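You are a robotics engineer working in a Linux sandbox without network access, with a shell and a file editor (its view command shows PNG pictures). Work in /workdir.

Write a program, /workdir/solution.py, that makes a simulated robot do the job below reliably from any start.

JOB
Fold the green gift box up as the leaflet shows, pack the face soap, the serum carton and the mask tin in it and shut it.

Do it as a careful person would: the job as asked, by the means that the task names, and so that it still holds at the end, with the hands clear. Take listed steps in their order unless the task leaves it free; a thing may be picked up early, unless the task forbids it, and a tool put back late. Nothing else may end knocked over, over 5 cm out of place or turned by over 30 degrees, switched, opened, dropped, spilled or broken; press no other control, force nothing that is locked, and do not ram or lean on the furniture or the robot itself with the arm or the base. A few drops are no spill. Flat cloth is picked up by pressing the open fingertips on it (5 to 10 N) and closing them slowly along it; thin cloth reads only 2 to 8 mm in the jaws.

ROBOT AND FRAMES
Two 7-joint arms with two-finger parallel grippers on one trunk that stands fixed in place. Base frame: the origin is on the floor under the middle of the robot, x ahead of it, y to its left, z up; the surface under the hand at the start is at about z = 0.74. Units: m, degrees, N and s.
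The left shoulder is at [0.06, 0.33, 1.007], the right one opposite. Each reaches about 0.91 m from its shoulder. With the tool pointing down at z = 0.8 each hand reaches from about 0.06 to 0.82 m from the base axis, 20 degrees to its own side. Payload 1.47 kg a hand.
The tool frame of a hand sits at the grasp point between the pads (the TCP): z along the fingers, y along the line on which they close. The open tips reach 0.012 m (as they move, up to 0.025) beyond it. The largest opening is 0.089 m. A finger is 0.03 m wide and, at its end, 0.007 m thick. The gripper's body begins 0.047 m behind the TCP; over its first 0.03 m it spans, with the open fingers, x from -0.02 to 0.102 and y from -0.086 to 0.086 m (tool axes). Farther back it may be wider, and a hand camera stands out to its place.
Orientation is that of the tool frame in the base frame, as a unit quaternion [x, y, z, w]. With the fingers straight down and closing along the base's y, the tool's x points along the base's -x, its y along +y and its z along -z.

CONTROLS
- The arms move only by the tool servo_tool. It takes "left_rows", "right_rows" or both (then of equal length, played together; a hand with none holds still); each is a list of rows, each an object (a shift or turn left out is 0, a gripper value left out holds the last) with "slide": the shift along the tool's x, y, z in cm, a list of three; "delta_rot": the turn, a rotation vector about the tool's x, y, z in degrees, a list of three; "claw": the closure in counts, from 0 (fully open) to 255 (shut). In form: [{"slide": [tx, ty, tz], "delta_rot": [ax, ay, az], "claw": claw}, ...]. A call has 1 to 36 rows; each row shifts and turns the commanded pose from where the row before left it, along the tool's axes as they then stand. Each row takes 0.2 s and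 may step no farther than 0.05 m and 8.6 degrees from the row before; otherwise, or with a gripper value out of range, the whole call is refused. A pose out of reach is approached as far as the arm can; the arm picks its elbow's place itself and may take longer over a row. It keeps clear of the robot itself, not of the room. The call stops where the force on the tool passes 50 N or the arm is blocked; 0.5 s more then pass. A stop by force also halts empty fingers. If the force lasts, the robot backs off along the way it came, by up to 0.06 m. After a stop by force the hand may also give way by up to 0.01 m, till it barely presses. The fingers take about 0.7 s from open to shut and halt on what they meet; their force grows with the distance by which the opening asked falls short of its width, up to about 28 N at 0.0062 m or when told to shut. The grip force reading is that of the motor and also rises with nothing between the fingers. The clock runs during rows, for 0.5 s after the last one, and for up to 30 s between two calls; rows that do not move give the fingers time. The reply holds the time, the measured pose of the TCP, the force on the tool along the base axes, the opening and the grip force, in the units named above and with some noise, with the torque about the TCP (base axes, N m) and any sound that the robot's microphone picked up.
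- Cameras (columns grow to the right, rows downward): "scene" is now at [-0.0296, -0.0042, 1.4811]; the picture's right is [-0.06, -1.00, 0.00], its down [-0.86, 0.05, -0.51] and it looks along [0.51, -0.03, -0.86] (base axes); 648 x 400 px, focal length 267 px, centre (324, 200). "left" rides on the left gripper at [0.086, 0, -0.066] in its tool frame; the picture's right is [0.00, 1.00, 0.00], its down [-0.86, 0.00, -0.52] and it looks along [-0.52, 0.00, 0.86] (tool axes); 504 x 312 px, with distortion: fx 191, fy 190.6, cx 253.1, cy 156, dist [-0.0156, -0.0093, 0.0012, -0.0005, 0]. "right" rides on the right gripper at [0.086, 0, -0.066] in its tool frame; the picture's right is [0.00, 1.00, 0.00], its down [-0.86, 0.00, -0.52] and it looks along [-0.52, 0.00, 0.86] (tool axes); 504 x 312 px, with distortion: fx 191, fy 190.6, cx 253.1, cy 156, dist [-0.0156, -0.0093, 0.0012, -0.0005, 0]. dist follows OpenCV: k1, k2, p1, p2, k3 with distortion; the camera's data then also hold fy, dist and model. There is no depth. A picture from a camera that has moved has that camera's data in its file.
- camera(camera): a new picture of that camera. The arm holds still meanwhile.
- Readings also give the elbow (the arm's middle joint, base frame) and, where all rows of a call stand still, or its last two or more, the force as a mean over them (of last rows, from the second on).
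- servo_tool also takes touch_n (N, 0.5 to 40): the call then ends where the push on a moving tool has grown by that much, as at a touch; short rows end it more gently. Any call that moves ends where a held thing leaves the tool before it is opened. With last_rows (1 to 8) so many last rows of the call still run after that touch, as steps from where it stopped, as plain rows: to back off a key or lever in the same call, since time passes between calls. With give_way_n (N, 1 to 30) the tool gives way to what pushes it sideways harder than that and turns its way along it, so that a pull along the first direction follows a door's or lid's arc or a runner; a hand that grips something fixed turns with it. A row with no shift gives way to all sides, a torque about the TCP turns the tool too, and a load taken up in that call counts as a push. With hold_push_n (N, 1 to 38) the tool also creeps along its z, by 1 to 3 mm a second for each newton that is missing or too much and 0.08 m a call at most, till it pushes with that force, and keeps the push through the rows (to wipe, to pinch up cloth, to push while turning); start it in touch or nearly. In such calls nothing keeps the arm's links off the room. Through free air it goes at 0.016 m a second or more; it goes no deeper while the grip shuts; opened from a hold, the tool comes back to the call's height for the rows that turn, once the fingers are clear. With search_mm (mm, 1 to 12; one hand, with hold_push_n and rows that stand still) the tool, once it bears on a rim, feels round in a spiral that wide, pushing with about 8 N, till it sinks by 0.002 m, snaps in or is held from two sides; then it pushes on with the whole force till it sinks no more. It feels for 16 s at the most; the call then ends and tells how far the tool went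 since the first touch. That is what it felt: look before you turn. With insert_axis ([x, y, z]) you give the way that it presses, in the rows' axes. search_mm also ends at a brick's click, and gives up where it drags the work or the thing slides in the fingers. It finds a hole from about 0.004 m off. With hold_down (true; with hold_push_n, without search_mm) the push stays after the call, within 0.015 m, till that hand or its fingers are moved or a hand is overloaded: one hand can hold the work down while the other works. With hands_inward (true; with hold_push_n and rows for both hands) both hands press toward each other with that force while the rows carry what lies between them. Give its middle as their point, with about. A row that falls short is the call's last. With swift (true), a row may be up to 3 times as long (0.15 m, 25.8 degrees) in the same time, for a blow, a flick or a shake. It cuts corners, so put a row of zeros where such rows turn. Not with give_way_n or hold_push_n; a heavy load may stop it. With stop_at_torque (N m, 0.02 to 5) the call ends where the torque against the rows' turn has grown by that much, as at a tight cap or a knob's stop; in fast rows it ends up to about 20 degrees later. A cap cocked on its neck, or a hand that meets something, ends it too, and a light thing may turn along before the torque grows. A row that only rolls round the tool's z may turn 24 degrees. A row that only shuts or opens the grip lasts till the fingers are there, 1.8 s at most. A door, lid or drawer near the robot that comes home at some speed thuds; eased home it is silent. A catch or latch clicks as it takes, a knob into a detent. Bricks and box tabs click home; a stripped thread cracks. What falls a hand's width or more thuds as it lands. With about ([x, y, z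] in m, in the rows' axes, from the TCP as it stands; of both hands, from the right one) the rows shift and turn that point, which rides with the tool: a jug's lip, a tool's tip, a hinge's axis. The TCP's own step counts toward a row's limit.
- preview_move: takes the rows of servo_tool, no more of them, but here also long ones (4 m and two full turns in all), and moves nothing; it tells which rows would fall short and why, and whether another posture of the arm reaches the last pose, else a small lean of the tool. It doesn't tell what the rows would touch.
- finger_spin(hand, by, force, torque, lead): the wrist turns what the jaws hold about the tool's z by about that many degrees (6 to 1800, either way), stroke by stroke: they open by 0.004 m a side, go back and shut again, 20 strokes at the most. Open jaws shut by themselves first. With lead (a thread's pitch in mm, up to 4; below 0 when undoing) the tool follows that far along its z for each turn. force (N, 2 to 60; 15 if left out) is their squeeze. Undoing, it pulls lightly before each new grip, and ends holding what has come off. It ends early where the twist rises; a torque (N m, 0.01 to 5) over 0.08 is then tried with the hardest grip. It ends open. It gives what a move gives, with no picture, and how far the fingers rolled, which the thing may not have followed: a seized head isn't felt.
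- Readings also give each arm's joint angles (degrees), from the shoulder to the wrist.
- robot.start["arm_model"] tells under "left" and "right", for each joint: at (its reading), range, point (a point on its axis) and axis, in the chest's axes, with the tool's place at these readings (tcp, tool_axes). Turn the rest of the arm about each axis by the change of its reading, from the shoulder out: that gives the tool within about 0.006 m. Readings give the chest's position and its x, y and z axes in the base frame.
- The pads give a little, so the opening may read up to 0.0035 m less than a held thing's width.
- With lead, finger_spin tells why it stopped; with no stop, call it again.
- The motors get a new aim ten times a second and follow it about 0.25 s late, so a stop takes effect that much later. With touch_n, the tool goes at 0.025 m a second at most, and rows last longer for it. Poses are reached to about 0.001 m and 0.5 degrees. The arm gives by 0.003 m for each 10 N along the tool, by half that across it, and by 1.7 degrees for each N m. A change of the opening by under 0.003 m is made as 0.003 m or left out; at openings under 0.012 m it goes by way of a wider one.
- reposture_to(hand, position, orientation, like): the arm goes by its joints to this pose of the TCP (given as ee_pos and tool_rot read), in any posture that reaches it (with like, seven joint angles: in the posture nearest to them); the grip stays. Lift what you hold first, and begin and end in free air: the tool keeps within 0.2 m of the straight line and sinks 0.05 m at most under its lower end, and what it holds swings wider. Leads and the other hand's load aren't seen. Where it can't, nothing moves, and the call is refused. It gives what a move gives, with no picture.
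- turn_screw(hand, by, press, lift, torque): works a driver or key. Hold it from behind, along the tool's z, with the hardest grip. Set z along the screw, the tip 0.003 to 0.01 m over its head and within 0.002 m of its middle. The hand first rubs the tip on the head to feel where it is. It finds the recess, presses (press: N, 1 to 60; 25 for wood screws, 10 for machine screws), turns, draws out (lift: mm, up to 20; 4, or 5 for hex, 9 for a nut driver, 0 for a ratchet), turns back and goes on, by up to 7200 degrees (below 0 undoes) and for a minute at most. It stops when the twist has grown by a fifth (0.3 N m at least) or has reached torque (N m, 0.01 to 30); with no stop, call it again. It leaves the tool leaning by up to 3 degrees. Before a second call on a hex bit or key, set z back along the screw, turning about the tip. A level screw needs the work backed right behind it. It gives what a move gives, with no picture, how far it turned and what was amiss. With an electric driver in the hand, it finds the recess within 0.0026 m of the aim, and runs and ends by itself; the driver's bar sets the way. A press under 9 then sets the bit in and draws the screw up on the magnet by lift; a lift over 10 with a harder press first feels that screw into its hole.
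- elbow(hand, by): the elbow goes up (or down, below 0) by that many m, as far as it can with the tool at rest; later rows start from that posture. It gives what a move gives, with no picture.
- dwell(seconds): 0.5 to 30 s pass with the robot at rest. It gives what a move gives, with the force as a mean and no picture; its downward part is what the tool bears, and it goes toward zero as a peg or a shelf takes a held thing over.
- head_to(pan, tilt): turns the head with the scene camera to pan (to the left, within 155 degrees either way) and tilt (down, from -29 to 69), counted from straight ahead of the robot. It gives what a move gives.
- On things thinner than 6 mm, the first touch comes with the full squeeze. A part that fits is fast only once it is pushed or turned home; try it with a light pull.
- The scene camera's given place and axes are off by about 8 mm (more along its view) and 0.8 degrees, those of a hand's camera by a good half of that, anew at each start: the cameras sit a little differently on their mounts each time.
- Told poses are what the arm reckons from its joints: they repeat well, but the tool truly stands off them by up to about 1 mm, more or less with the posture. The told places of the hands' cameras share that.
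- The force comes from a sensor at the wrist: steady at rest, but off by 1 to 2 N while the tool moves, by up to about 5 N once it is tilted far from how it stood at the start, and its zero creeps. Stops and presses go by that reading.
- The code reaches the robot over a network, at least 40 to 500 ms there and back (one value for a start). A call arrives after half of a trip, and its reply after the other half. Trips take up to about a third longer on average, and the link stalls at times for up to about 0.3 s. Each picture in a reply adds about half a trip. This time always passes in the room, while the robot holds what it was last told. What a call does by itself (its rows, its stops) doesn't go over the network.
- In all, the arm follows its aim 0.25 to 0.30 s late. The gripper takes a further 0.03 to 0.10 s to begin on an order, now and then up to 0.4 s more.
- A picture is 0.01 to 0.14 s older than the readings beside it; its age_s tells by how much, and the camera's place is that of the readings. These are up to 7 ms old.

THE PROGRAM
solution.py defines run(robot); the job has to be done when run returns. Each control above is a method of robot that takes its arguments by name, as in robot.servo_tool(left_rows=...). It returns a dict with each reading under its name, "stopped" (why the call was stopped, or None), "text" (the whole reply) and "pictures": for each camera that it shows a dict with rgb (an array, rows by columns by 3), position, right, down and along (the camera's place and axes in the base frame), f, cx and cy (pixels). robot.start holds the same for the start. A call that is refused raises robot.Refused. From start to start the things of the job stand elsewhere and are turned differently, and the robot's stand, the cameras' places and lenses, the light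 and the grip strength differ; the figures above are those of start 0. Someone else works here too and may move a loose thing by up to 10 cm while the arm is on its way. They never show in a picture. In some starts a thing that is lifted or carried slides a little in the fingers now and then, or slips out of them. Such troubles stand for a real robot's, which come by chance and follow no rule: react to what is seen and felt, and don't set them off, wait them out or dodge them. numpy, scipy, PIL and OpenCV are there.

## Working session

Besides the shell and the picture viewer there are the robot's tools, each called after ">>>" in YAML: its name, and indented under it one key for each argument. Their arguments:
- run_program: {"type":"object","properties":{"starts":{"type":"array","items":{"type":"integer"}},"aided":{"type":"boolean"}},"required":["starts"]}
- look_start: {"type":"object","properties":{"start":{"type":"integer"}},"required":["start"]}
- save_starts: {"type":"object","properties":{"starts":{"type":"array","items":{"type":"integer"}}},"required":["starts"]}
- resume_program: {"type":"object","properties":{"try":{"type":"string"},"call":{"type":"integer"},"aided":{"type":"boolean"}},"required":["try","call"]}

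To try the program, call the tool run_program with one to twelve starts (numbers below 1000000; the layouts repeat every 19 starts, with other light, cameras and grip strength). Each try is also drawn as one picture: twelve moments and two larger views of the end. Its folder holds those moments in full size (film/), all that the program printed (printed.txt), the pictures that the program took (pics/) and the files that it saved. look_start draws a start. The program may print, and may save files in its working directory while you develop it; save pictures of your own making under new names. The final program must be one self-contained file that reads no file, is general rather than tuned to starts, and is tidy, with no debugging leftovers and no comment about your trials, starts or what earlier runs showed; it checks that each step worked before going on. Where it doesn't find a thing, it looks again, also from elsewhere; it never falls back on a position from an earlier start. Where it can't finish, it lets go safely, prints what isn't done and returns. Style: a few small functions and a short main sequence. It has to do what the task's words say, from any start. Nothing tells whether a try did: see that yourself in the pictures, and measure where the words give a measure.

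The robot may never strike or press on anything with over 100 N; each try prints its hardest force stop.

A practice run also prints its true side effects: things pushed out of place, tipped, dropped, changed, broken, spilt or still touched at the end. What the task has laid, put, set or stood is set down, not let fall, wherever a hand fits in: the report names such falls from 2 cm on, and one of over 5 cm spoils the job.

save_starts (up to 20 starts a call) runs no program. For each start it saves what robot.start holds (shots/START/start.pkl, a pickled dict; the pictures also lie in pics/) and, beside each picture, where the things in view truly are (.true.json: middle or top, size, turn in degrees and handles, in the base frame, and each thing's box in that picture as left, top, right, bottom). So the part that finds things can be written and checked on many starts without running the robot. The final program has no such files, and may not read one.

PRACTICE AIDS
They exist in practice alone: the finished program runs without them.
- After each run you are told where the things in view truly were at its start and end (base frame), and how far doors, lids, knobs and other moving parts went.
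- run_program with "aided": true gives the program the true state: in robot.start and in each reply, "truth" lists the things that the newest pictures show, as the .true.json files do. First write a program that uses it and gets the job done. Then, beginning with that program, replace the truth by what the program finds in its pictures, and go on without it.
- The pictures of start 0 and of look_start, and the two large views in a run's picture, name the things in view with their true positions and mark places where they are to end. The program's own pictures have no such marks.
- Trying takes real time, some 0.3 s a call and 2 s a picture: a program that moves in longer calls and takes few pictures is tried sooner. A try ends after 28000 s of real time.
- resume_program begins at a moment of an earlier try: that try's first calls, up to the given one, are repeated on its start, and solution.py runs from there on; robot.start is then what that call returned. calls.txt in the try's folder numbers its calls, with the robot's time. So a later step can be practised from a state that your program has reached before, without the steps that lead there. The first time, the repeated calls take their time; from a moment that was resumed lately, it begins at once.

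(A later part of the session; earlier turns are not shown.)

>>> run_program:
  starts: [38,39,41,42,44,45]

```text
start 38: the program ran to its end; ended at 1034 s after 453 calls; force stops 0; side effects: none; picture: runs/073_start38/film.png
truly, at the start (base frame, m): green gift box middle [0.404, 0.169, 0.741], turned 0.0 degrees; face soap middle [0.313, -0.203, 0.754], turned -78.0 degrees; green gift box inside top [0.404, 0.171, 0.743], turned 0.0 degrees; serum carton middle [0.398, -0.194, 0.755], turned -89.0 degrees; mask tin middle [0.482, -0.184, 0.754], turned -84.0 degrees; green gift box right side middle [0.526, 0.168, 0.741], turned to 0.0 degrees (shut 90.0, open 0.0); green gift box front wall middle [0.403, 0.057, 0.741], turned to -0.0 degrees (shut 90.0, open 0.0); green gift box wall top middle [0.403, 0.028, 0.741], turned to -0.0 degrees (shut 90.0, open 0.0); green gift box right front ear middle [0.525, 0.056, 0.741], turned to -0.0 degrees (shut 90.0, open 0.0); towel middle [0.622, -0.438, 0.761], its own corners [[0.533, -0.406, 0.743], [0.656, -0.481, 0.743], [0.767, -0.458, 0.743], [0.54, -0.37, 0.743]], 26% lying open; green gift box back wall middle [0.405, 0.281, 0.741], turned to -0.0 degrees (shut 90.0, open 0.0); green gift box inner wall middle [0.403, -0.001, 0.741], turned to -0.0 degrees (shut 90.0, open 0.0); green gift box left side middle [0.282, 0.17, 0.741], turned to 0.0 degrees (shut 90.0, open 0.0); green gift box right back ear middle [0.527, 0.28, 0.741], turned to 0.0 degrees (shut 90.0, open 0.0); green gift box left front ear middle [0.281, 0.057, 0.741], turned to -0.0 degrees (shut 90.0, open 0.0); gift box leaflet middle [0.73, 0.128, 0.873], turned -95.0 degrees
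truly, at the end (base frame, m): green gift box middle [0.406, 0.019, 0.741], turned 1.0 degrees; white goods tray middle [0.398, -0.194, 0.745], turned -84.0 degrees; green gift box wall top middle [0.407, -0.065, 0.792], turned to 91.9 degrees (shut 90.0, open 0.0); green gift box front wall middle [0.407, -0.068, 0.767], turned to 89.4 degrees (shut 90.0, open 0.0); green gift box inner wall middle [0.407, -0.061, 0.767], turned to 87.3 degrees (shut 90.0, open 0.0); green gift box lid flap middle [0.407, -0.056, 0.767], turned to 86.0 degrees (shut 90.0, open 0.0); towel middle [0.622, -0.438, 0.761], its own corners [[0.533, -0.406, 0.743], [0.656, -0.481, 0.743], [0.767, -0.458, 0.743], [0.54, -0.37, 0.743]], 26% lying open; green gift box right side middle [0.503, 0.02, 0.767], turned to 89.7 degrees (shut 90.0, open 0.0); green gift box right lid wing middle [0.496, 0.024, 0.771], turned to 97.0 degrees (shut 90.0, open 0.0); green gift box lid middle [0.406, 0.026, 0.79], turned to 93.8 degrees (shut 90.0, open 0.0); green gift box left lid wing middle [0.316, 0.022, 0.771], turned to 95.5 degrees (shut 90.0, open 0.0); green gift box left side middle [0.31, 0.017, 0.767], turned to 89.6 degrees (shut 90.0, open 0.0); green gift box back wall middle [0.405, 0.106, 0.767], turned to 87.6 degrees (shut 90.0, open 0.0); gift box leaflet middle [0.73, 0.128, 0.873], turned -95.0 degrees
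truly, parts that move: green gift box right side turns from 90 (shut) to 0 (open) degrees: 0 at the start, 0 to 159.6 on the way, 89.7 at the end; green gift box front wall turns from 90 (shut) to 0 (open) degrees: -0 at the start, -0 to 90.4 on the way, 89.4 at the end; green gift box wall top turns from 90 (shut) to 0 (open) degrees: -0 at the start, -0 to 95 on the way, 91.9 at the end; green gift box right front ear turns from 90 (shut) to 0 (open) degrees: -0 at the start, -74.1 to 159.4 on the way, 89.6 at the end; green gift box back wall turns from 90 (shut) to 0 (open) degrees: -0 at the start, -2.2 to 90.5 on the way, 87.6 at the end; green gift box inner wall turns from 90 (shut) to 0 (open) degrees: -0 at the start, -0 to 109.8 on the way, 87.3 at the end; green gift box left side turns from 90 (shut) to 0 (open) degrees: 0 at the start, 0 to 158.4 on the way, 89.6 at the end; green gift box right back ear turns from 90 (shut) to 0 (open) degrees: 0 at the start, -73.2 to 161.2 on the way, 89.5 at the end
packing the serum carton: the serum carton is not in the hand

start 39: the program ran to its end; ended at 912 s after 418 calls; force stops 0; side effects: none; picture: runs/073_start39/film.png
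truly, at the start (base frame, m): green gift box middle [0.462, 0.258, 0.741], turned 13.0 degrees; face soap middle [0.372, -0.1, 0.754], turned -101.0 degrees; green gift box inside top [0.461, 0.26, 0.743], turned 13.0 degrees; serum carton middle [0.453, -0.125, 0.755], turned -112.0 degrees; mask tin middle [0.535, -0.151, 0.754], turned -107.0 degrees; green gift box front wall middle [0.488, 0.149, 0.741], turned to -0.0 degrees (shut 90.0, open 0.0); green gift box wall top middle [0.494, 0.12, 0.741], turned to -0.0 degrees (shut 90.0, open 0.0); green gift box inner wall middle [0.501, 0.093, 0.741], turned to -0.0 degrees (shut 90.0, open 0.0); green gift box right front ear middle [0.606, 0.176, 0.741], turned to -0.0 degrees (shut 90.0, open 0.0); white goods tray middle [0.453, -0.125, 0.745], turned -107.0 degrees; green gift box right side middle [0.581, 0.286, 0.741], turned to 0.0 degrees (shut 90.0, open 0.0); green gift box left front ear middle [0.369, 0.12, 0.741], turned to -0.0 degrees (shut 90.0, open 0.0); green gift box left side middle [0.343, 0.23, 0.741], turned to 0.0 degrees (shut 90.0, open 0.0); green gift box back wall middle [0.436, 0.367, 0.741], turned to -0.0 degrees (shut 90.0, open 0.0); green gift box right back ear middle [0.555, 0.395, 0.741], turned to 0.0 degrees (shut 90.0, open 0.0); green gift box left back ear middle [0.317, 0.339, 0.741], turned to 0.0 degrees (shut 90.0, open 0.0)
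truly, at the end (base frame, m): green gift box middle [0.425, 0.098, 0.741], turned 1.0 degrees; face soap middle [0.392, -0.123, 0.754], turned -98.0 degrees; green gift box inside top [0.425, 0.1, 0.743], turned 1.0 degrees; serum carton middle [0.454, -0.125, 0.755], turned -112.0 degrees; mask tin middle [0.535, -0.151, 0.754], turned -107.0 degrees; green gift box lid flap middle [0.419, 0.373, 0.868], turned to 54.3 degrees (shut 90.0, open 0.0); white goods tray middle [0.453, -0.125, 0.745], turned -107.0 degrees; green gift box lid middle [0.421, 0.3, 0.807], turned to -0.3 degrees (shut 90.0, open 0.0); green gift box left lid wing middle [0.331, 0.291, 0.826], turned to 95.7 degrees (shut 90.0, open 0.0); towel middle [0.672, -0.338, 0.761], its own corners [[0.583, -0.306, 0.743], [0.706, -0.381, 0.743], [0.816, -0.358, 0.743], [0.59, -0.27, 0.743]], 26% lying open; green gift box right lid wing middle [0.511, 0.295, 0.826], turned to 96.0 degrees (shut 90.0, open 0.0); green gift box wall top middle [0.427, 0.015, 0.792], turned to 91.8 degrees (shut 90.0, open 0.0); green gift box back wall middle [0.423, 0.207, 0.754], turned to 29.7 degrees (shut 90.0, open 0.0); green gift box left back ear middle [0.355, 0.18, 0.767], turned to 89.2 degrees (shut 90.0, open 0.0); green gift box right side middle [0.522, 0.1, 0.767], turned to 89.8 degrees (shut 90.0, open 0.0); green gift box right back ear middle [0.491, 0.184, 0.767], turned to 87.5 degrees (shut 90.0, open 0.0)
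truly, parts that move: green gift box front wall turns from 90 (shut) to 0 (open) degrees: -0 at the start, -0 to 90.3 on the way, 89.4 at the end; green gift box wall top turns from 90 (shut) to 0 (open) degrees: -0 at the start, -0 to 95.8 on the way, 91.8 at the end; green gift box inner wall turns from 90 (shut) to 0 (open) degrees: -0 at the start, -0 to 108.7 on the way, 87.4 at the end; green gift box right front ear turns from 90 (shut) to 0 (open) degrees: -0 at the start, -74.1 to 158.2 on the way, 89.6 at the end; green gift box right side turns from 90 (shut) to 0 (open) degrees: 0 at the start, 0 to 159.6 on the way, 89.8 at the end; green gift box left front ear turns from 90 (shut) to 0 (open) degrees: -0 at the start, -65.7 to 157.8 on the way, 89.6 at the end; green gift box left side turns from 90 (shut) to 0 (open) degrees: 0 at the start, 0 to 159 on the way, 89.8 at the end; green gift box back wall turns from 90 (shut) to 0 (open) degrees: -0 at the start, -2 to 89.9 on the way, 29.7 at the end
packing the face soap: the fingers landed on something
packing the face soap: the fingers landed on something
packing the face soap: the fingers landed on something
packing the face soap: the fingers landed on something
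Not done: packing the face soap, and all that follows it.

start 41: the program ran to its end; ended at 994 s after 463 calls; force stops 1, the hardest at 50 N; side effects: none; picture: runs/073_start41/film.png
truly, at the start (base frame, m): green gift box middle [0.439, 0.148, 0.741], turned -9.0 degrees; face soap middle [0.374, -0.224, 0.754], turned -72.0 degrees; green gift box inside top [0.439, 0.15, 0.743], turned -9.0 degrees; serum carton middle [0.457, -0.206, 0.755], turned -83.0 degrees; mask tin middle [0.54, -0.189, 0.754], turned -78.0 degrees; green gift box right back ear middle [0.577, 0.24, 0.741], turned to 0.0 degrees (shut 90.0, open 0.0); green gift box right side middle [0.56, 0.13, 0.741], turned to 0.0 degrees (shut 90.0, open 0.0); white goods tray middle [0.457, -0.206, 0.745], turned -78.0 degrees; green gift box back wall middle [0.456, 0.259, 0.741], turned to -0.0 degrees (shut 90.0, open 0.0); green gift box right lid wing middle [0.583, 0.351, 0.741], turned to 0.0 degrees (shut 90.0, open 0.0); gift box leaflet middle [0.785, 0.133, 0.873], turned -76.0 degrees; green gift box lid middle [0.472, 0.365, 0.741], turned to 0.0 degrees (shut 90.0, open 0.0); green gift box right front ear middle [0.543, 0.018, 0.741], turned to -0.0 degrees (shut 90.0, open 0.0); green gift box front wall middle [0.422, 0.037, 0.741], turned to -0.0 degrees (shut 90.0, open 0.0); green gift box left back ear middle [0.335, 0.277, 0.741], turned to 0.0 degrees (shut 90.0, open 0.0); green gift box inner wall middle [0.413, -0.019, 0.741], turned to -0.0 degrees (shut 90.0, open 0.0)
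truly, at the end (base frame, m): white goods tray middle [0.457, -0.206, 0.745], turned -78.0 degrees; green gift box wall top middle [0.426, -0.059, 0.792], turned to 91.4 degrees (shut 90.0, open 0.0); green gift box front wall middle [0.426, -0.062, 0.767], turned to 89.4 degrees (shut 90.0, open 0.0); green gift box inner wall middle [0.426, -0.055, 0.767], turned to 87.8 degrees (shut 90.0, open 0.0); green gift box lid flap middle [0.426, -0.05, 0.768], turned to 86.3 degrees (shut 90.0, open 0.0); towel middle [0.672, -0.438, 0.761], its own corners [[0.583, -0.406, 0.743], [0.706, -0.481, 0.743], [0.817, -0.458, 0.743], [0.59, -0.37, 0.743]], 26% lying open; green gift box right side middle [0.521, 0.027, 0.767], turned to 89.7 degrees (shut 90.0, open 0.0); green gift box right lid wing middle [0.514, 0.031, 0.771], turned to 96.9 degrees (shut 90.0, open 0.0); green gift box lid middle [0.424, 0.032, 0.791], turned to 93.4 degrees (shut 90.0, open 0.0); green gift box left lid wing middle [0.335, 0.027, 0.771], turned to 96.3 degrees (shut 90.0, open 0.0); green gift box left side middle [0.328, 0.023, 0.767], turned to 89.7 degrees (shut 90.0, open 0.0); green gift box back wall middle [0.423, 0.113, 0.767], turned to 87.6 degrees (shut 90.0, open 0.0)
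truly, parts that move: green gift box right back ear turns from 90 (shut) to 0 (open) degrees: 0 at the start, -69.2 to 159.8 on the way, 89.5 at the end; green gift box right side turns from 90 (shut) to 0 (open) degrees: 0 at the start, 0 to 159.1 on the way, 89.7 at the end; green gift box back wall turns from 90 (shut) to 0 (open) degrees: -0 at the start, -2.1 to 90.5 on the way, 87.6 at the end; green gift box right lid wing turns from 90 (shut) to 0 (open) degrees: 0 at the start, 0 to 162.8 on the way, 96.9 at the end; green gift box lid turns from 90 (shut) to 0 (open) degrees: 0 at the start, -2.3 to 93.4 on the way, 93.4 at the end; green gift box right front ear turns from 90 (shut) to 0 (open) degrees: -0 at the start, -72.6 to 160.7 on the way, 89.6 at the end; green gift box front wall turns from 90 (shut) to 0 (open) degrees: -0 at the start, -0 to 90.3 on the way, 89.4 at the end; green gift box left back ear turns from 90 (shut) to 0 (open) degrees: 0 at the start, -72.5 to 159.4 on the way, 89.5 at the end
folding the near side: stopped in row 3 (left hand): the force on the tool passed its limit at 50 N (the readings are from after the stop); the commanded pose is now the measured one

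start 42: the program ran to its end; ended at 1088 s after 447 calls; force stops 0; side effects: none; picture: runs/073_start42/film.png
truly, at the start (base frame, m): green gift box middle [0.493, 0.227, 0.741], turned 19.0 degrees; face soap middle [0.426, -0.127, 0.754], turned -74.0 degrees; green gift box inside top [0.492, 0.228, 0.743], turned 19.0 degrees; serum carton middle [0.51, -0.112, 0.755], turned -85.0 degrees; mask tin middle [0.593, -0.096, 0.754], turned -80.0 degrees; white goods tray middle [0.51, -0.112, 0.745], turned -80.0 degrees; green gift box left side middle [0.377, 0.187, 0.741], turned to 0.0 degrees (shut 90.0, open 0.0); green gift box left front ear middle [0.415, 0.08, 0.741], turned to -0.0 degrees (shut 90.0, open 0.0); green gift box left back ear middle [0.341, 0.292, 0.741], turned to 0.0 degrees (shut 90.0, open 0.0); green gift box front wall middle [0.53, 0.121, 0.741], turned to -0.0 degrees (shut 90.0, open 0.0); green gift box back wall middle [0.456, 0.333, 0.741], turned to -0.0 degrees (shut 90.0, open 0.0); green gift box wall top middle [0.539, 0.094, 0.741], turned to -0.0 degrees (shut 90.0, open 0.0); green gift box inner wall middle [0.549, 0.067, 0.741], turned to -0.0 degrees (shut 90.0, open 0.0); green gift box right side middle [0.608, 0.267, 0.741], turned to 0.0 degrees (shut 90.0, open 0.0); green gift box right front ear middle [0.645, 0.161, 0.741], turned to -0.0 degrees (shut 90.0, open 0.0); green gift box left lid wing middle [0.314, 0.4, 0.741], turned to 0.0 degrees (shut 90.0, open 0.0)
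truly, at the end (base frame, m): white goods tray middle [0.51, -0.112, 0.745], turned -80.0 degrees; green gift box wall top middle [0.475, 0.008, 0.793], turned to 89.9 degrees (shut 90.0, open 0.0); towel middle [0.722, -0.338, 0.761], its own corners [[0.633, -0.306, 0.743], [0.756, -0.381, 0.743], [0.866, -0.358, 0.743], [0.64, -0.27, 0.743]], 26% lying open; green gift box inner wall middle [0.474, 0.012, 0.767], turned to 89.3 degrees (shut 90.0, open 0.0); green gift box lid flap middle [0.474, 0.017, 0.767], turned to 85.8 degrees (shut 90.0, open 0.0); green gift box lid middle [0.471, 0.099, 0.79], turned to 93.9 degrees (shut 90.0, open 0.0); green gift box right side middle [0.568, 0.096, 0.767], turned to 89.6 degrees (shut 90.0, open 0.0); green gift box right lid wing middle [0.561, 0.1, 0.77], turned to 97.3 degrees (shut 90.0, open 0.0); green gift box left lid wing middle [0.382, 0.093, 0.77], turned to 97.0 degrees (shut 90.0, open 0.0); green gift box left side middle [0.375, 0.088, 0.767], turned to 89.6 degrees (shut 90.0, open 0.0)
truly, parts that move: green gift box left side turns from 90 (shut) to 0 (open) degrees: 0 at the start, 0 to 159.3 on the way, 89.6 at the end; green gift box left front ear turns from 90 (shut) to 0 (open) degrees: -0 at the start, -67.5 to 156.7 on the way, 89.6 at the end; green gift box left back ear turns from 90 (shut) to 0 (open) degrees: 0 at the start, -73.3 to 158.1 on the way, 89.5 at the end; green gift box front wall turns from 90 (shut) to 0 (open) degrees: -0 at the start, -0 to 90.6 on the way, 89.4 at the end; green gift box back wall turns from 90 (shut) to 0 (open) degrees: -0 at the start, -1.1 to 90.5 on the way, 87.7 at the end; green gift box wall top turns from 90 (shut) to 0 (open) degrees: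 -0 at the start, -0 to 94.9 on the way, 89.9 at the end; green gift box inner wall turns from 90 (shut) to 0 (open) degrees: -0 at the start, -0 to 131.1 on the way, 89.3 at the end; green gift box right side turns from 90 (shut) to 0 (open) degrees: 0 at the start, 0 to 158.9 on the way, 89.6 at the end

start 44: the program ran to its end; ended at 1090 s after 463 calls; force stops 0; side effects: none; picture: runs/073_start44/film.png
truly, at the start (base frame, m): green gift box middle [0.401, 0.088, 0.741], turned 8.0 degrees; face soap middle [0.3, -0.256, 0.754], turned -91.0 degrees; green gift box inside top [0.401, 0.09, 0.743], turned 8.0 degrees; serum carton middle [0.385, -0.266, 0.755], turned -102.0 degrees; mask tin middle [0.469, -0.276, 0.754], turned -97.0 degrees; green gift box right side middle [0.522, 0.105, 0.741], turned to 0.0 degrees (shut 90.0, open 0.0); green gift box back wall middle [0.386, 0.199, 0.741], turned to -0.0 degrees (shut 90.0, open 0.0); green gift box right back ear middle [0.507, 0.216, 0.741], turned to 0.0 degrees (shut 90.0, open 0.0); green gift box front wall middle [0.417, -0.023, 0.741], turned to -0.0 degrees (shut 90.0, open 0.0); green gift box right front ear middle [0.537, -0.007, 0.741], turned to -0.0 degrees (shut 90.0, open 0.0); green gift box wall top middle [0.42, -0.052, 0.741], turned to -0.0 degrees (shut 90.0, open 0.0); white goods tray middle [0.385, -0.266, 0.745], turned -97.0 degrees; green gift box left side middle [0.28, 0.072, 0.741], turned to 0.0 degrees (shut 90.0, open 0.0); green gift box inner wall middle [0.424, -0.08, 0.741], turned to -0.0 degrees (shut 90.0, open 0.0); green gift box left back ear middle [0.265, 0.182, 0.741], turned to 0.0 degrees (shut 90.0, open 0.0);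 green gift box left front ear middle [0.296, -0.04, 0.741], turned to -0.0 degrees (shut 90.0, open 0.0)
truly, at the end (base frame, m): white goods tray middle [0.385, -0.266, 0.745], turned -97.0 degrees; green gift box wall top middle [0.398, -0.058, 0.792], turned to 91.6 degrees (shut 90.0, open 0.0); green gift box front wall middle [0.398, -0.062, 0.767], turned to 89.4 degrees (shut 90.0, open 0.0); green gift box inner wall middle [0.398, -0.055, 0.767], turned to 87.6 degrees (shut 90.0, open 0.0); green gift box lid flap middle [0.398, -0.05, 0.767], turned to 86.0 degrees (shut 90.0, open 0.0); green gift box right side middle [0.493, 0.027, 0.767], turned to 89.6 degrees (shut 90.0, open 0.0); green gift box right lid wing middle [0.486, 0.031, 0.771], turned to 96.7 degrees (shut 90.0, open 0.0); towel middle [0.622, -0.488, 0.761], its own corners [[0.533, -0.456, 0.743], [0.656, -0.531, 0.743], [0.767, -0.508, 0.743], [0.54, -0.42, 0.743]], 26% lying open; green gift box lid middle [0.396, 0.032, 0.791], turned to 93.7 degrees (shut 90.0, open 0.0); green gift box left lid wing middle [0.306, 0.028, 0.771], turned to 96.3 degrees (shut 90.0, open 0.0); green gift box left side middle [0.3, 0.023, 0.767], turned to 89.6 degrees (shut 90.0, open 0.0); gift box leaflet middle [0.751, 0.085, 0.873], turned -79.0 degrees; green gift box back wall middle [0.394, 0.113, 0.767], turned to 87.6 degrees (shut 90.0, open 0.0)
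truly, parts that move: green gift box right side turns from 90 (shut) to 0 (open) degrees: 0 at the start, 0 to 159.1 on the way, 89.6 at the end; green gift box back wall turns from 90 (shut) to 0 (open) degrees: -0 at the start, -1.6 to 90.5 on the way, 87.6 at the end; green gift box right back ear turns from 90 (shut) to 0 (open) degrees: 0 at the start, -69.3 to 159.5 on the way, 89.5 at the end; green gift box front wall turns from 90 (shut) to 0 (open) degrees: -0 at the start, -0 to 90.2 on the way, 89.4 at the end; green gift box right front ear turns from 90 (shut) to 0 (open) degrees: -0 at the start, -72.4 to 158.4 on the way, 89.6 at the end; green gift box wall top turns from 90 (shut) to 0 (open) degrees: -0 at the start, -0.3 to 95 on the way, 91.6 at the end; green gift box left side turns from 90 (shut) to 0 (open) degrees: 0 at the start, 0 to 159.2 on the way, 89.6 at the end; green gift box inner wall turns from 90 (shut) to 0 (open) degrees: -0 at the start, -0 to 109.4 on the way, 87.6 at the end
packing the serum carton: the serum carton is not in the hand

start 45: the program ran to its end; ended at 1046 s after 463 calls; force stops 1, the hardest at 50 N; side effects: none; picture: runs/073_start45/film.png
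truly, at the start (base frame, m): green gift box middle [0.513, 0.113, 0.741], turned 0.0 degrees; face soap middle [0.398, -0.279, 0.754], turned -91.0 degrees; green gift box inside top [0.513, 0.114, 0.743], turned 0.0 degrees; serum carton middle [0.482, -0.29, 0.755], turned -102.0 degrees; mask tin middle [0.567, -0.3, 0.754], turned -97.0 degrees; green gift box left side middle [0.39, 0.113, 0.741], turned to 0.0 degrees (shut 90.0, open 0.0); green gift box left front ear middle [0.391, 0.0, 0.741], turned to -0.0 degrees (shut 90.0, open 0.0); white goods tray middle [0.482, -0.29, 0.745], turned -97.0 degrees; green gift box front wall middle [0.513, 0.0, 0.741], turned to -0.0 degrees (shut 90.0, open 0.0); green gift box left back ear middle [0.39, 0.224, 0.741], turned to 0.0 degrees (shut 90.0, open 0.0); green gift box wall top middle [0.513, -0.028, 0.741], turned to -0.0 degrees (shut 90.0, open 0.0); green gift box inner wall middle [0.513, -0.057, 0.741], turned to -0.0 degrees (shut 90.0, open 0.0); green gift box back wall middle [0.512, 0.225, 0.741], turned to -0.0 degrees (shut 90.0, open 0.0); green gift box right side middle [0.635, 0.113, 0.741], turned to 0.0 degrees (shut 90.0, open 0.0); green gift box right front ear middle [0.635, 0.0, 0.741], turned to -0.0 degrees (shut 90.0, open 0.0); green gift box left lid wing middle [0.4, 0.335, 0.741], turned to 0.0 degrees (shut 90.0, open 0.0)
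truly, at the end (base frame, m): white goods tray middle [0.482, -0.29, 0.745], turned -97.0 degrees; green gift box wall top middle [0.462, -0.056, 0.793], turned to 88.1 degrees (shut 90.0, open 0.0); green gift box front wall middle [0.463, -0.06, 0.767], turned to 89.4 degrees (shut 90.0, open 0.0); green gift box inner wall middle [0.462, -0.052, 0.768], turned to 91.1 degrees (shut 90.0, open 0.0); green gift box lid flap middle [0.462, -0.048, 0.767], turned to 85.9 degrees (shut 90.0, open 0.0); green gift box lid middle [0.46, 0.034, 0.79], turned to 93.9 degrees (shut 90.0, open 0.0); green gift box right side middle [0.557, 0.03, 0.767], turned to 89.5 degrees (shut 90.0, open 0.0); green gift box right lid wing middle [0.55, 0.034, 0.77], turned to 95.2 degrees (shut 90.0, open 0.0); green gift box left lid wing middle [0.37, 0.029, 0.77], turned to 96.2 degrees (shut 90.0, open 0.0); green gift box left side middle [0.363, 0.024, 0.767], turned to 89.5 degrees (shut 90.0, open 0.0); towel middle [0.722, -0.488, 0.761], its own corners [[0.633, -0.456, 0.743], [0.756, -0.531, 0.743], [0.867, -0.508, 0.743], [0.64, -0.42, 0.743]], 26% lying open
truly, parts that move: green gift box left side turns from 90 (shut) to 0 (open) degrees: 0 at the start, 0 to 159.6 on the way, 89.5 at the end; green gift box left front ear turns from 90 (shut) to 0 (open) degrees: -0 at the start, -67.2 to 156.5 on the way, 89.6 at the end; green gift box front wall turns from 90 (shut) to 0 (open) degrees: -0 at the start, -0 to 90.6 on the way, 89.4 at the end; green gift box left back ear turns from 90 (shut) to 0 (open) degrees: 0 at the start, -74.2 to 157.6 on the way, 89.5 at the end; green gift box wall top turns from 90 (shut) to 0 (open) degrees: -0 at the start, -0 to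 92.1 on the way, 88.1 at the end; green gift box inner wall turns from 90 (shut) to 0 (open) degrees: -0 at the start, -0 to 129.3 on the way, 91.1 at the end; green gift box back wall turns from 90 (shut) to 0 (open) degrees: -0 at the start, -2.2 to 90.5 on the way, 87.7 at the end; green gift box right side turns from 90 (shut) to 0 (open) degrees: 0 at the start, 0 to 159.1 on the way, 89.5 at the end
folding the far side: stopped in row 7 (right hand): the force on the tool passed its limit at 50 N (the readings are from after the stop); the commanded pose is now the measured one
```

```bash
cd /workdir; wc -l dev/p*.py; ls runs | tail -20
```

```text
   65 dev/p1_base.py
  172 dev/p2_057.py
  183 dev/p2_arms.py
  211 dev/p3_057.py
  216 dev/p3_sight.py
  459 dev/p4_057.py
  535 dev/p4_job.py
 1841 total
063_start27
064_start27
065_start27
066_start27
067_start30
067_start32
067_start34
067_start35
067_start37
068_start32
069_start32
070_start34
071_start34
072_start32
073_start38
073_start39
073_start41
073_start42
073_start44
073_start45
```

```bash
cd /workdir; cat dev/p1_base.py dev/p2_arms.py
```

```text
"""Fold the gift box, pack the three goods in it and shut it.

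Lengths are in mm and angles in degrees. The box frame has its origin on the table under the
middle of the box's floor, with u away from the robot, v toward the lid and z up. The sign s
tells the near side (-1) from the far one (1), and t the front (-1) from the back (1).
"""
import re
from collections import namedtuple
from contextlib import suppress

import cv2
import numpy as np
from scipy.ndimage import binary_fill_holes, map_coordinates
from scipy.optimize import least_squares
from scipy.spatial.transform import Rotation

X, Y, Z = np.eye(3)
SIDE = {"left": 1, "right": -1}
FULL_OPENING = 88.7
FINGER_HALF = np.array([15.5, 5.0])        # half the end of the shut fingers, along the tool's x and y
PARKED = {"left": ((400, 490, 960), 10, -15), "right": ((530, -230, 950), -90, 0)}   # place, yaw, lean
POSTURE = {"left": [-108, 62, 112, 125, -41, 85, -150], "right": [-21, 8, 34, 115, -5, 62, -75]}
GAZE = {"box": {"pan": 10, "tilt": 58}, "tray": {"pan": -25, "tilt": 55}}
COMPLIANCE = np.array([0.68, 0.68, 0.3])   # mm per N along the tool's axes

# A good's coloured part has a hue (log red/green, log blue/green, against white), shows at least
# an area and has its middle at a level over the table. The slot is the good's place in the box.
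Good = namedtuple("Good", "name length width hue hue_spread area level slot")
GOODS = (Good("face soap", 75, 46, (0.08, -0.88), 0.35, 2800, 14, (-35, -26)),
         Good("serum carton", 95, 32, (0.24, 0.09), 0.14, 2600, 14, (42, 4)),
         Good("mask tin", 52, 52, (-0.09, -0.125), 0.075, 1000, 24, (-28, 49)))


class Setback(Exception):
    """A step went wrong and may be tried again."""


class Unfinished(Exception):
    """A step could not be done."""


def turn(axis, angle):
    return Rotation.from_rotvec(np.multiply(axis, angle), degrees=True).as_matrix()


def cos_sin(angle):
    return np.cos(np.radians(angle)), np.sin(np.radians(angle))


class Frame:
    """A frame that lies on the table."""

    def __init__(self, x, y, z, yaw):
        self.origin, self.yaw, self.axes = np.array([x, y, z], float), yaw, turn(Z, yaw)

    def to_base(self, points):
        return np.asarray(points, float) @ self.axes.T + self.origin

    def from_base(self, points):
        return (points - self.origin) @ self.axes

    def gap(self, other):
        """About how far apart the box's corners lie in the two frames."""
        return np.linalg.norm(self.origin - other.origin) + 2 * abs(self.yaw - other.yaw)


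# ---------------------------------------------------------------- arms

def waypoint(point, yaw=0, lean=0, roll=0, width=0):
    """Fingertip place, the turn away from pointing down (about z, u, v in this order), opening."""
    return np.array([*point, yaw, lean, roll, width], float)


def shifted(way, shift):
    return way + waypoint(shift)


def tool_axes(yaw, lean, roll):
    return Rotation.from_euler("zxy", [yaw, lean, roll], degrees=True).as_matrix() * [-1, 1, -1]


def tip_length(width):
    """How far the fingertips reach beyond the TCP."""
    return np.interp(width, [0, 7, 20, 44, 67, FULL_OPENING], [24.5, 25, 25.4, 23.6, 19.3, 12.3])


def tip_height(axes):
    """Height of the middle of the shut fingers' end when its lowest corner touches."""
    return FINGER_HALF @ np.abs(axes[2, :2])


class Arms:
    """Moves the fingertips through waypoints given in `frame`."""

    def __init__(self, robot, frame):
        self.robot, self.frame, self.reading = robot, frame, robot.start
        self.command = {hand: self.measured(hand) for hand in SIDE}
        self.opening = {hand: self.width(hand) for hand in SIDE}
        self.clicks = 0

    def measured(self, hand):
        return (1000 * np.array(self.reading[hand + "_ee_pos"]),
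                Rotation.from_quat(self.reading[hand + "_tool_rot"]).as_matrix())

    def width(self, hand):
        return 1000 * self.reading[hand + "_width"]

    def force(self, hand):
        return np.array(self.reading[hand + "_ft_force"]) @ self.frame.axes

    def as_waypoint(self, hand, pose):
        tcp, axes = pose
        tilt = Rotation.from_matrix(self.frame.axes.T @ axes * [-1, 1, -1])
        yaw, lean, roll = tilt.as_euler("zxy", degrees=True)
        yaw = SIDE[hand] * ((SIDE[hand] * yaw + 75) % 360 - 75)
        tip = self.frame.from_base(tcp + axes[:, 2] * tip_length(self.opening[hand]))
        return waypoint(tip, yaw, lean, roll, self.opening[hand])

    def aim(self, hand):
        return self.as_waypoint(hand, self.command[hand])

    def where(self, hand):
        return self.as_waypoint(hand, self.measured(hand))

    def divide(self, hand, way, step):
        """The way as (TCP, axes, opening) in the base frame, one for each row."""
        poses, last = [], self.aim(hand)
        for goal in way:
            change = goal - last
            count = max(1, np.linalg.norm(change[:3]) / step, np.linalg.norm(change[3:6]) / 8)
            for now in np.linspace(last, goal, int(np.ceil(count - 1e-6)) + 1)[1:]:
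                axes = self.frame.axes @ tool_axes(*now[3:6])
                poses.append((self.frame.to_base(now[:3]) - axes[:, 2] * tip_length(now[6]), axes, goal[6]))
            last = goal
        return poses

    def row_to(self, hand, tcp, axes, width):
        place, stand = self.command[hand]
        slide = (tcp - place) @ stand
        slide *= 49.5 / max(np.linalg.norm(slide), 49.5)
        spin = Rotation.from_matrix(stand.T @ axes).as_rotvec(degrees=True)
        spin *= 8.55 / max(np.linalg.norm(spin), 8.55)
        self.command[hand] = place + stand @ slide, stand @ turn(spin, 1)
        row = {"slide": (slide / 10).tolist(), "delta_rot": spin.tolist()}
        if abs(width - self.opening[hand]) > 0.5:
            row["claw"] = int(np.clip(round(255 * (1 - width / FULL_OPENING)), 0, 255))
            self.opening[hand] = width
        return row

    def note(self, reading, moved=()):
        self.reading = reading
        self.clicks += sum(line.count("click") for line in re.findall("heard:.*", reading["text"]))
        for hand in SIDE:
            if reading["stopped"] or hand in moved and "out of reach" in reading["text"]:
                self.command[hand] = self.measured(hand)

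    def move(self, ways, step=35, **options):
        """Moves one or both hands. Returns whether a touch (touch_n) ended the move."""
        poses = {hand: self.divide(hand, way, step) for hand, way in ways.items()}
        count, done = max(map(len, poses.values())), 0
        while done < count:
            rest = {hand: [(*self.command[hand], self.opening[hand])] for hand in SIDE}
            rows = {hand + "_rows": [self.row_to(hand, *way[min(i, len(way) - 1)])
                                     for i in range(done, min(done + 36, count))]
                    for hand, way in poses.items()}
            self.note(self.robot.servo_tool(**rows, **options), poses)
            emptied = re.search(r"row (\d+).*held thing left", self.reading["text"])
            short = re.search(r"out of reach.*?row (\d+)", self.reading["text"])
            if emptied:   # also reported when fingers come off the card: go on from that row
                poses = {**rest, **poses}
                self.opening.update({hand: self.width(hand) for hand in ways})
                done += int(emptied[1]) - 1
            elif self.reading["stopped"]:
                if "touch_n" in options:
                    return True
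                raise Setback(self.reading["stopped"])
            elif short:   # the call has ended with that row
                self.opening.update({hand: self.width(hand) for hand in ways})
                done += int(short[1])
            else:
                done += 36
        return False

    def go(self, hand, way, **options):
        return self.move({hand: way}, **options)

    def wait(self, seconds):
        self.note(self.robot.dwell(seconds=seconds))

    def approach(self, hand, goal, height=100):
        """Turns the hand where it is, clear of the other, and brings it over the goal."""
        turned, over = self.aim(hand), goal.copy()
        turned[3], turned[6], over[2] = goal[3], goal[6], height
        self.go(hand, [turned, over])

    def press(self, hand, spot, push):
        """Sets the shut fingers on the surface at `spot` and bears on it with the force `push`."""
        axes = tool_axes(*spot[3:6])
        spot = shifted(spot, Z * tip_height(axes))
        self.go(hand, [shifted(spot, 5 * Z)] * 3)
        unloaded = self.force(hand)
        self.go(hand, [shifted(spot, axes @ (COMPLIANCE * 0.7 * push[2] * axes[2]))] * 3, step=2.5)
        for _ in range(3):
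            missing = push + self.force(hand) - unloaded
            if np.abs(missing).max() < 2.5:
                break
            self.go(hand, [shifted(self.aim(hand), axes @ (COMPLIANCE * (missing @ axes)))] * 3)

    def feel_table(self, hand, spot):
        """Lowers the fingers on to the table at `spot`. Returns the lift that leaves them just touching."""
        self.go(hand, [shifted(spot, 5 * Z)] * 3)
        unloaded = self.force(hand)
        for lift in np.arange(0, -7, -1.5):
            self.go(hand, [shifted(spot, lift * Z)] * 3, step=1.5)
            support = (self.force(hand) - unloaded)[2]
            if support > 1:
                return lift + support * COMPLIANCE[2]
        raise Setback("no table under the hand")

    def lower(self, hand):
        """Goes down until what the hand holds is borne. Returns the fingertips' height."""
        here = self.aim(hand)
        self.go(hand, [shifted(here, Z * min(0, 3 - here[2]))], step=5, touch_n=4)
        return self.where(hand)[2]

    def release(self, hand):
        here = self.where(hand)
        here[6] = min(self.width(hand) + 12, FULL_OPENING)
        self.go(hand, [here] * 3)

    def park(self):
        """Frees the hands, lifts them, draws them aside and resets the arms' postures."""
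        ways = {}
        for hand, (place, yaw, lean) in PARKED.items():
            if self.width(hand) > self.opening[hand] + 2:
                self.lower(hand)
                self.release(hand)
            here = self.where(hand)
            aside = waypoint(self.frame.from_base(place), here[3], lean, 0, here[6])
            ways[hand] = [here, shifted(here, 4 * Z), shifted(here, Z * max(4, 110 - here[2])), aside,
                          waypoint(aside[:3], yaw - self.frame.yaw, lean, 0, here[6])]
        self.move(ways)
        for hand, way in ways.items():
            tcp, axes, _ = self.divide(hand, way[-1:], 35)[-1]
            with suppress(self.robot.Refused):
                self.note(self.robot.reposture_to(hand=hand, position=(tcp / 1000).tolist(), like=POSTURE[hand],
                                                  orientation=Rotation.from_matrix(axes).as_quat().tolist()))
                self.command[hand] = tcp, axes
```

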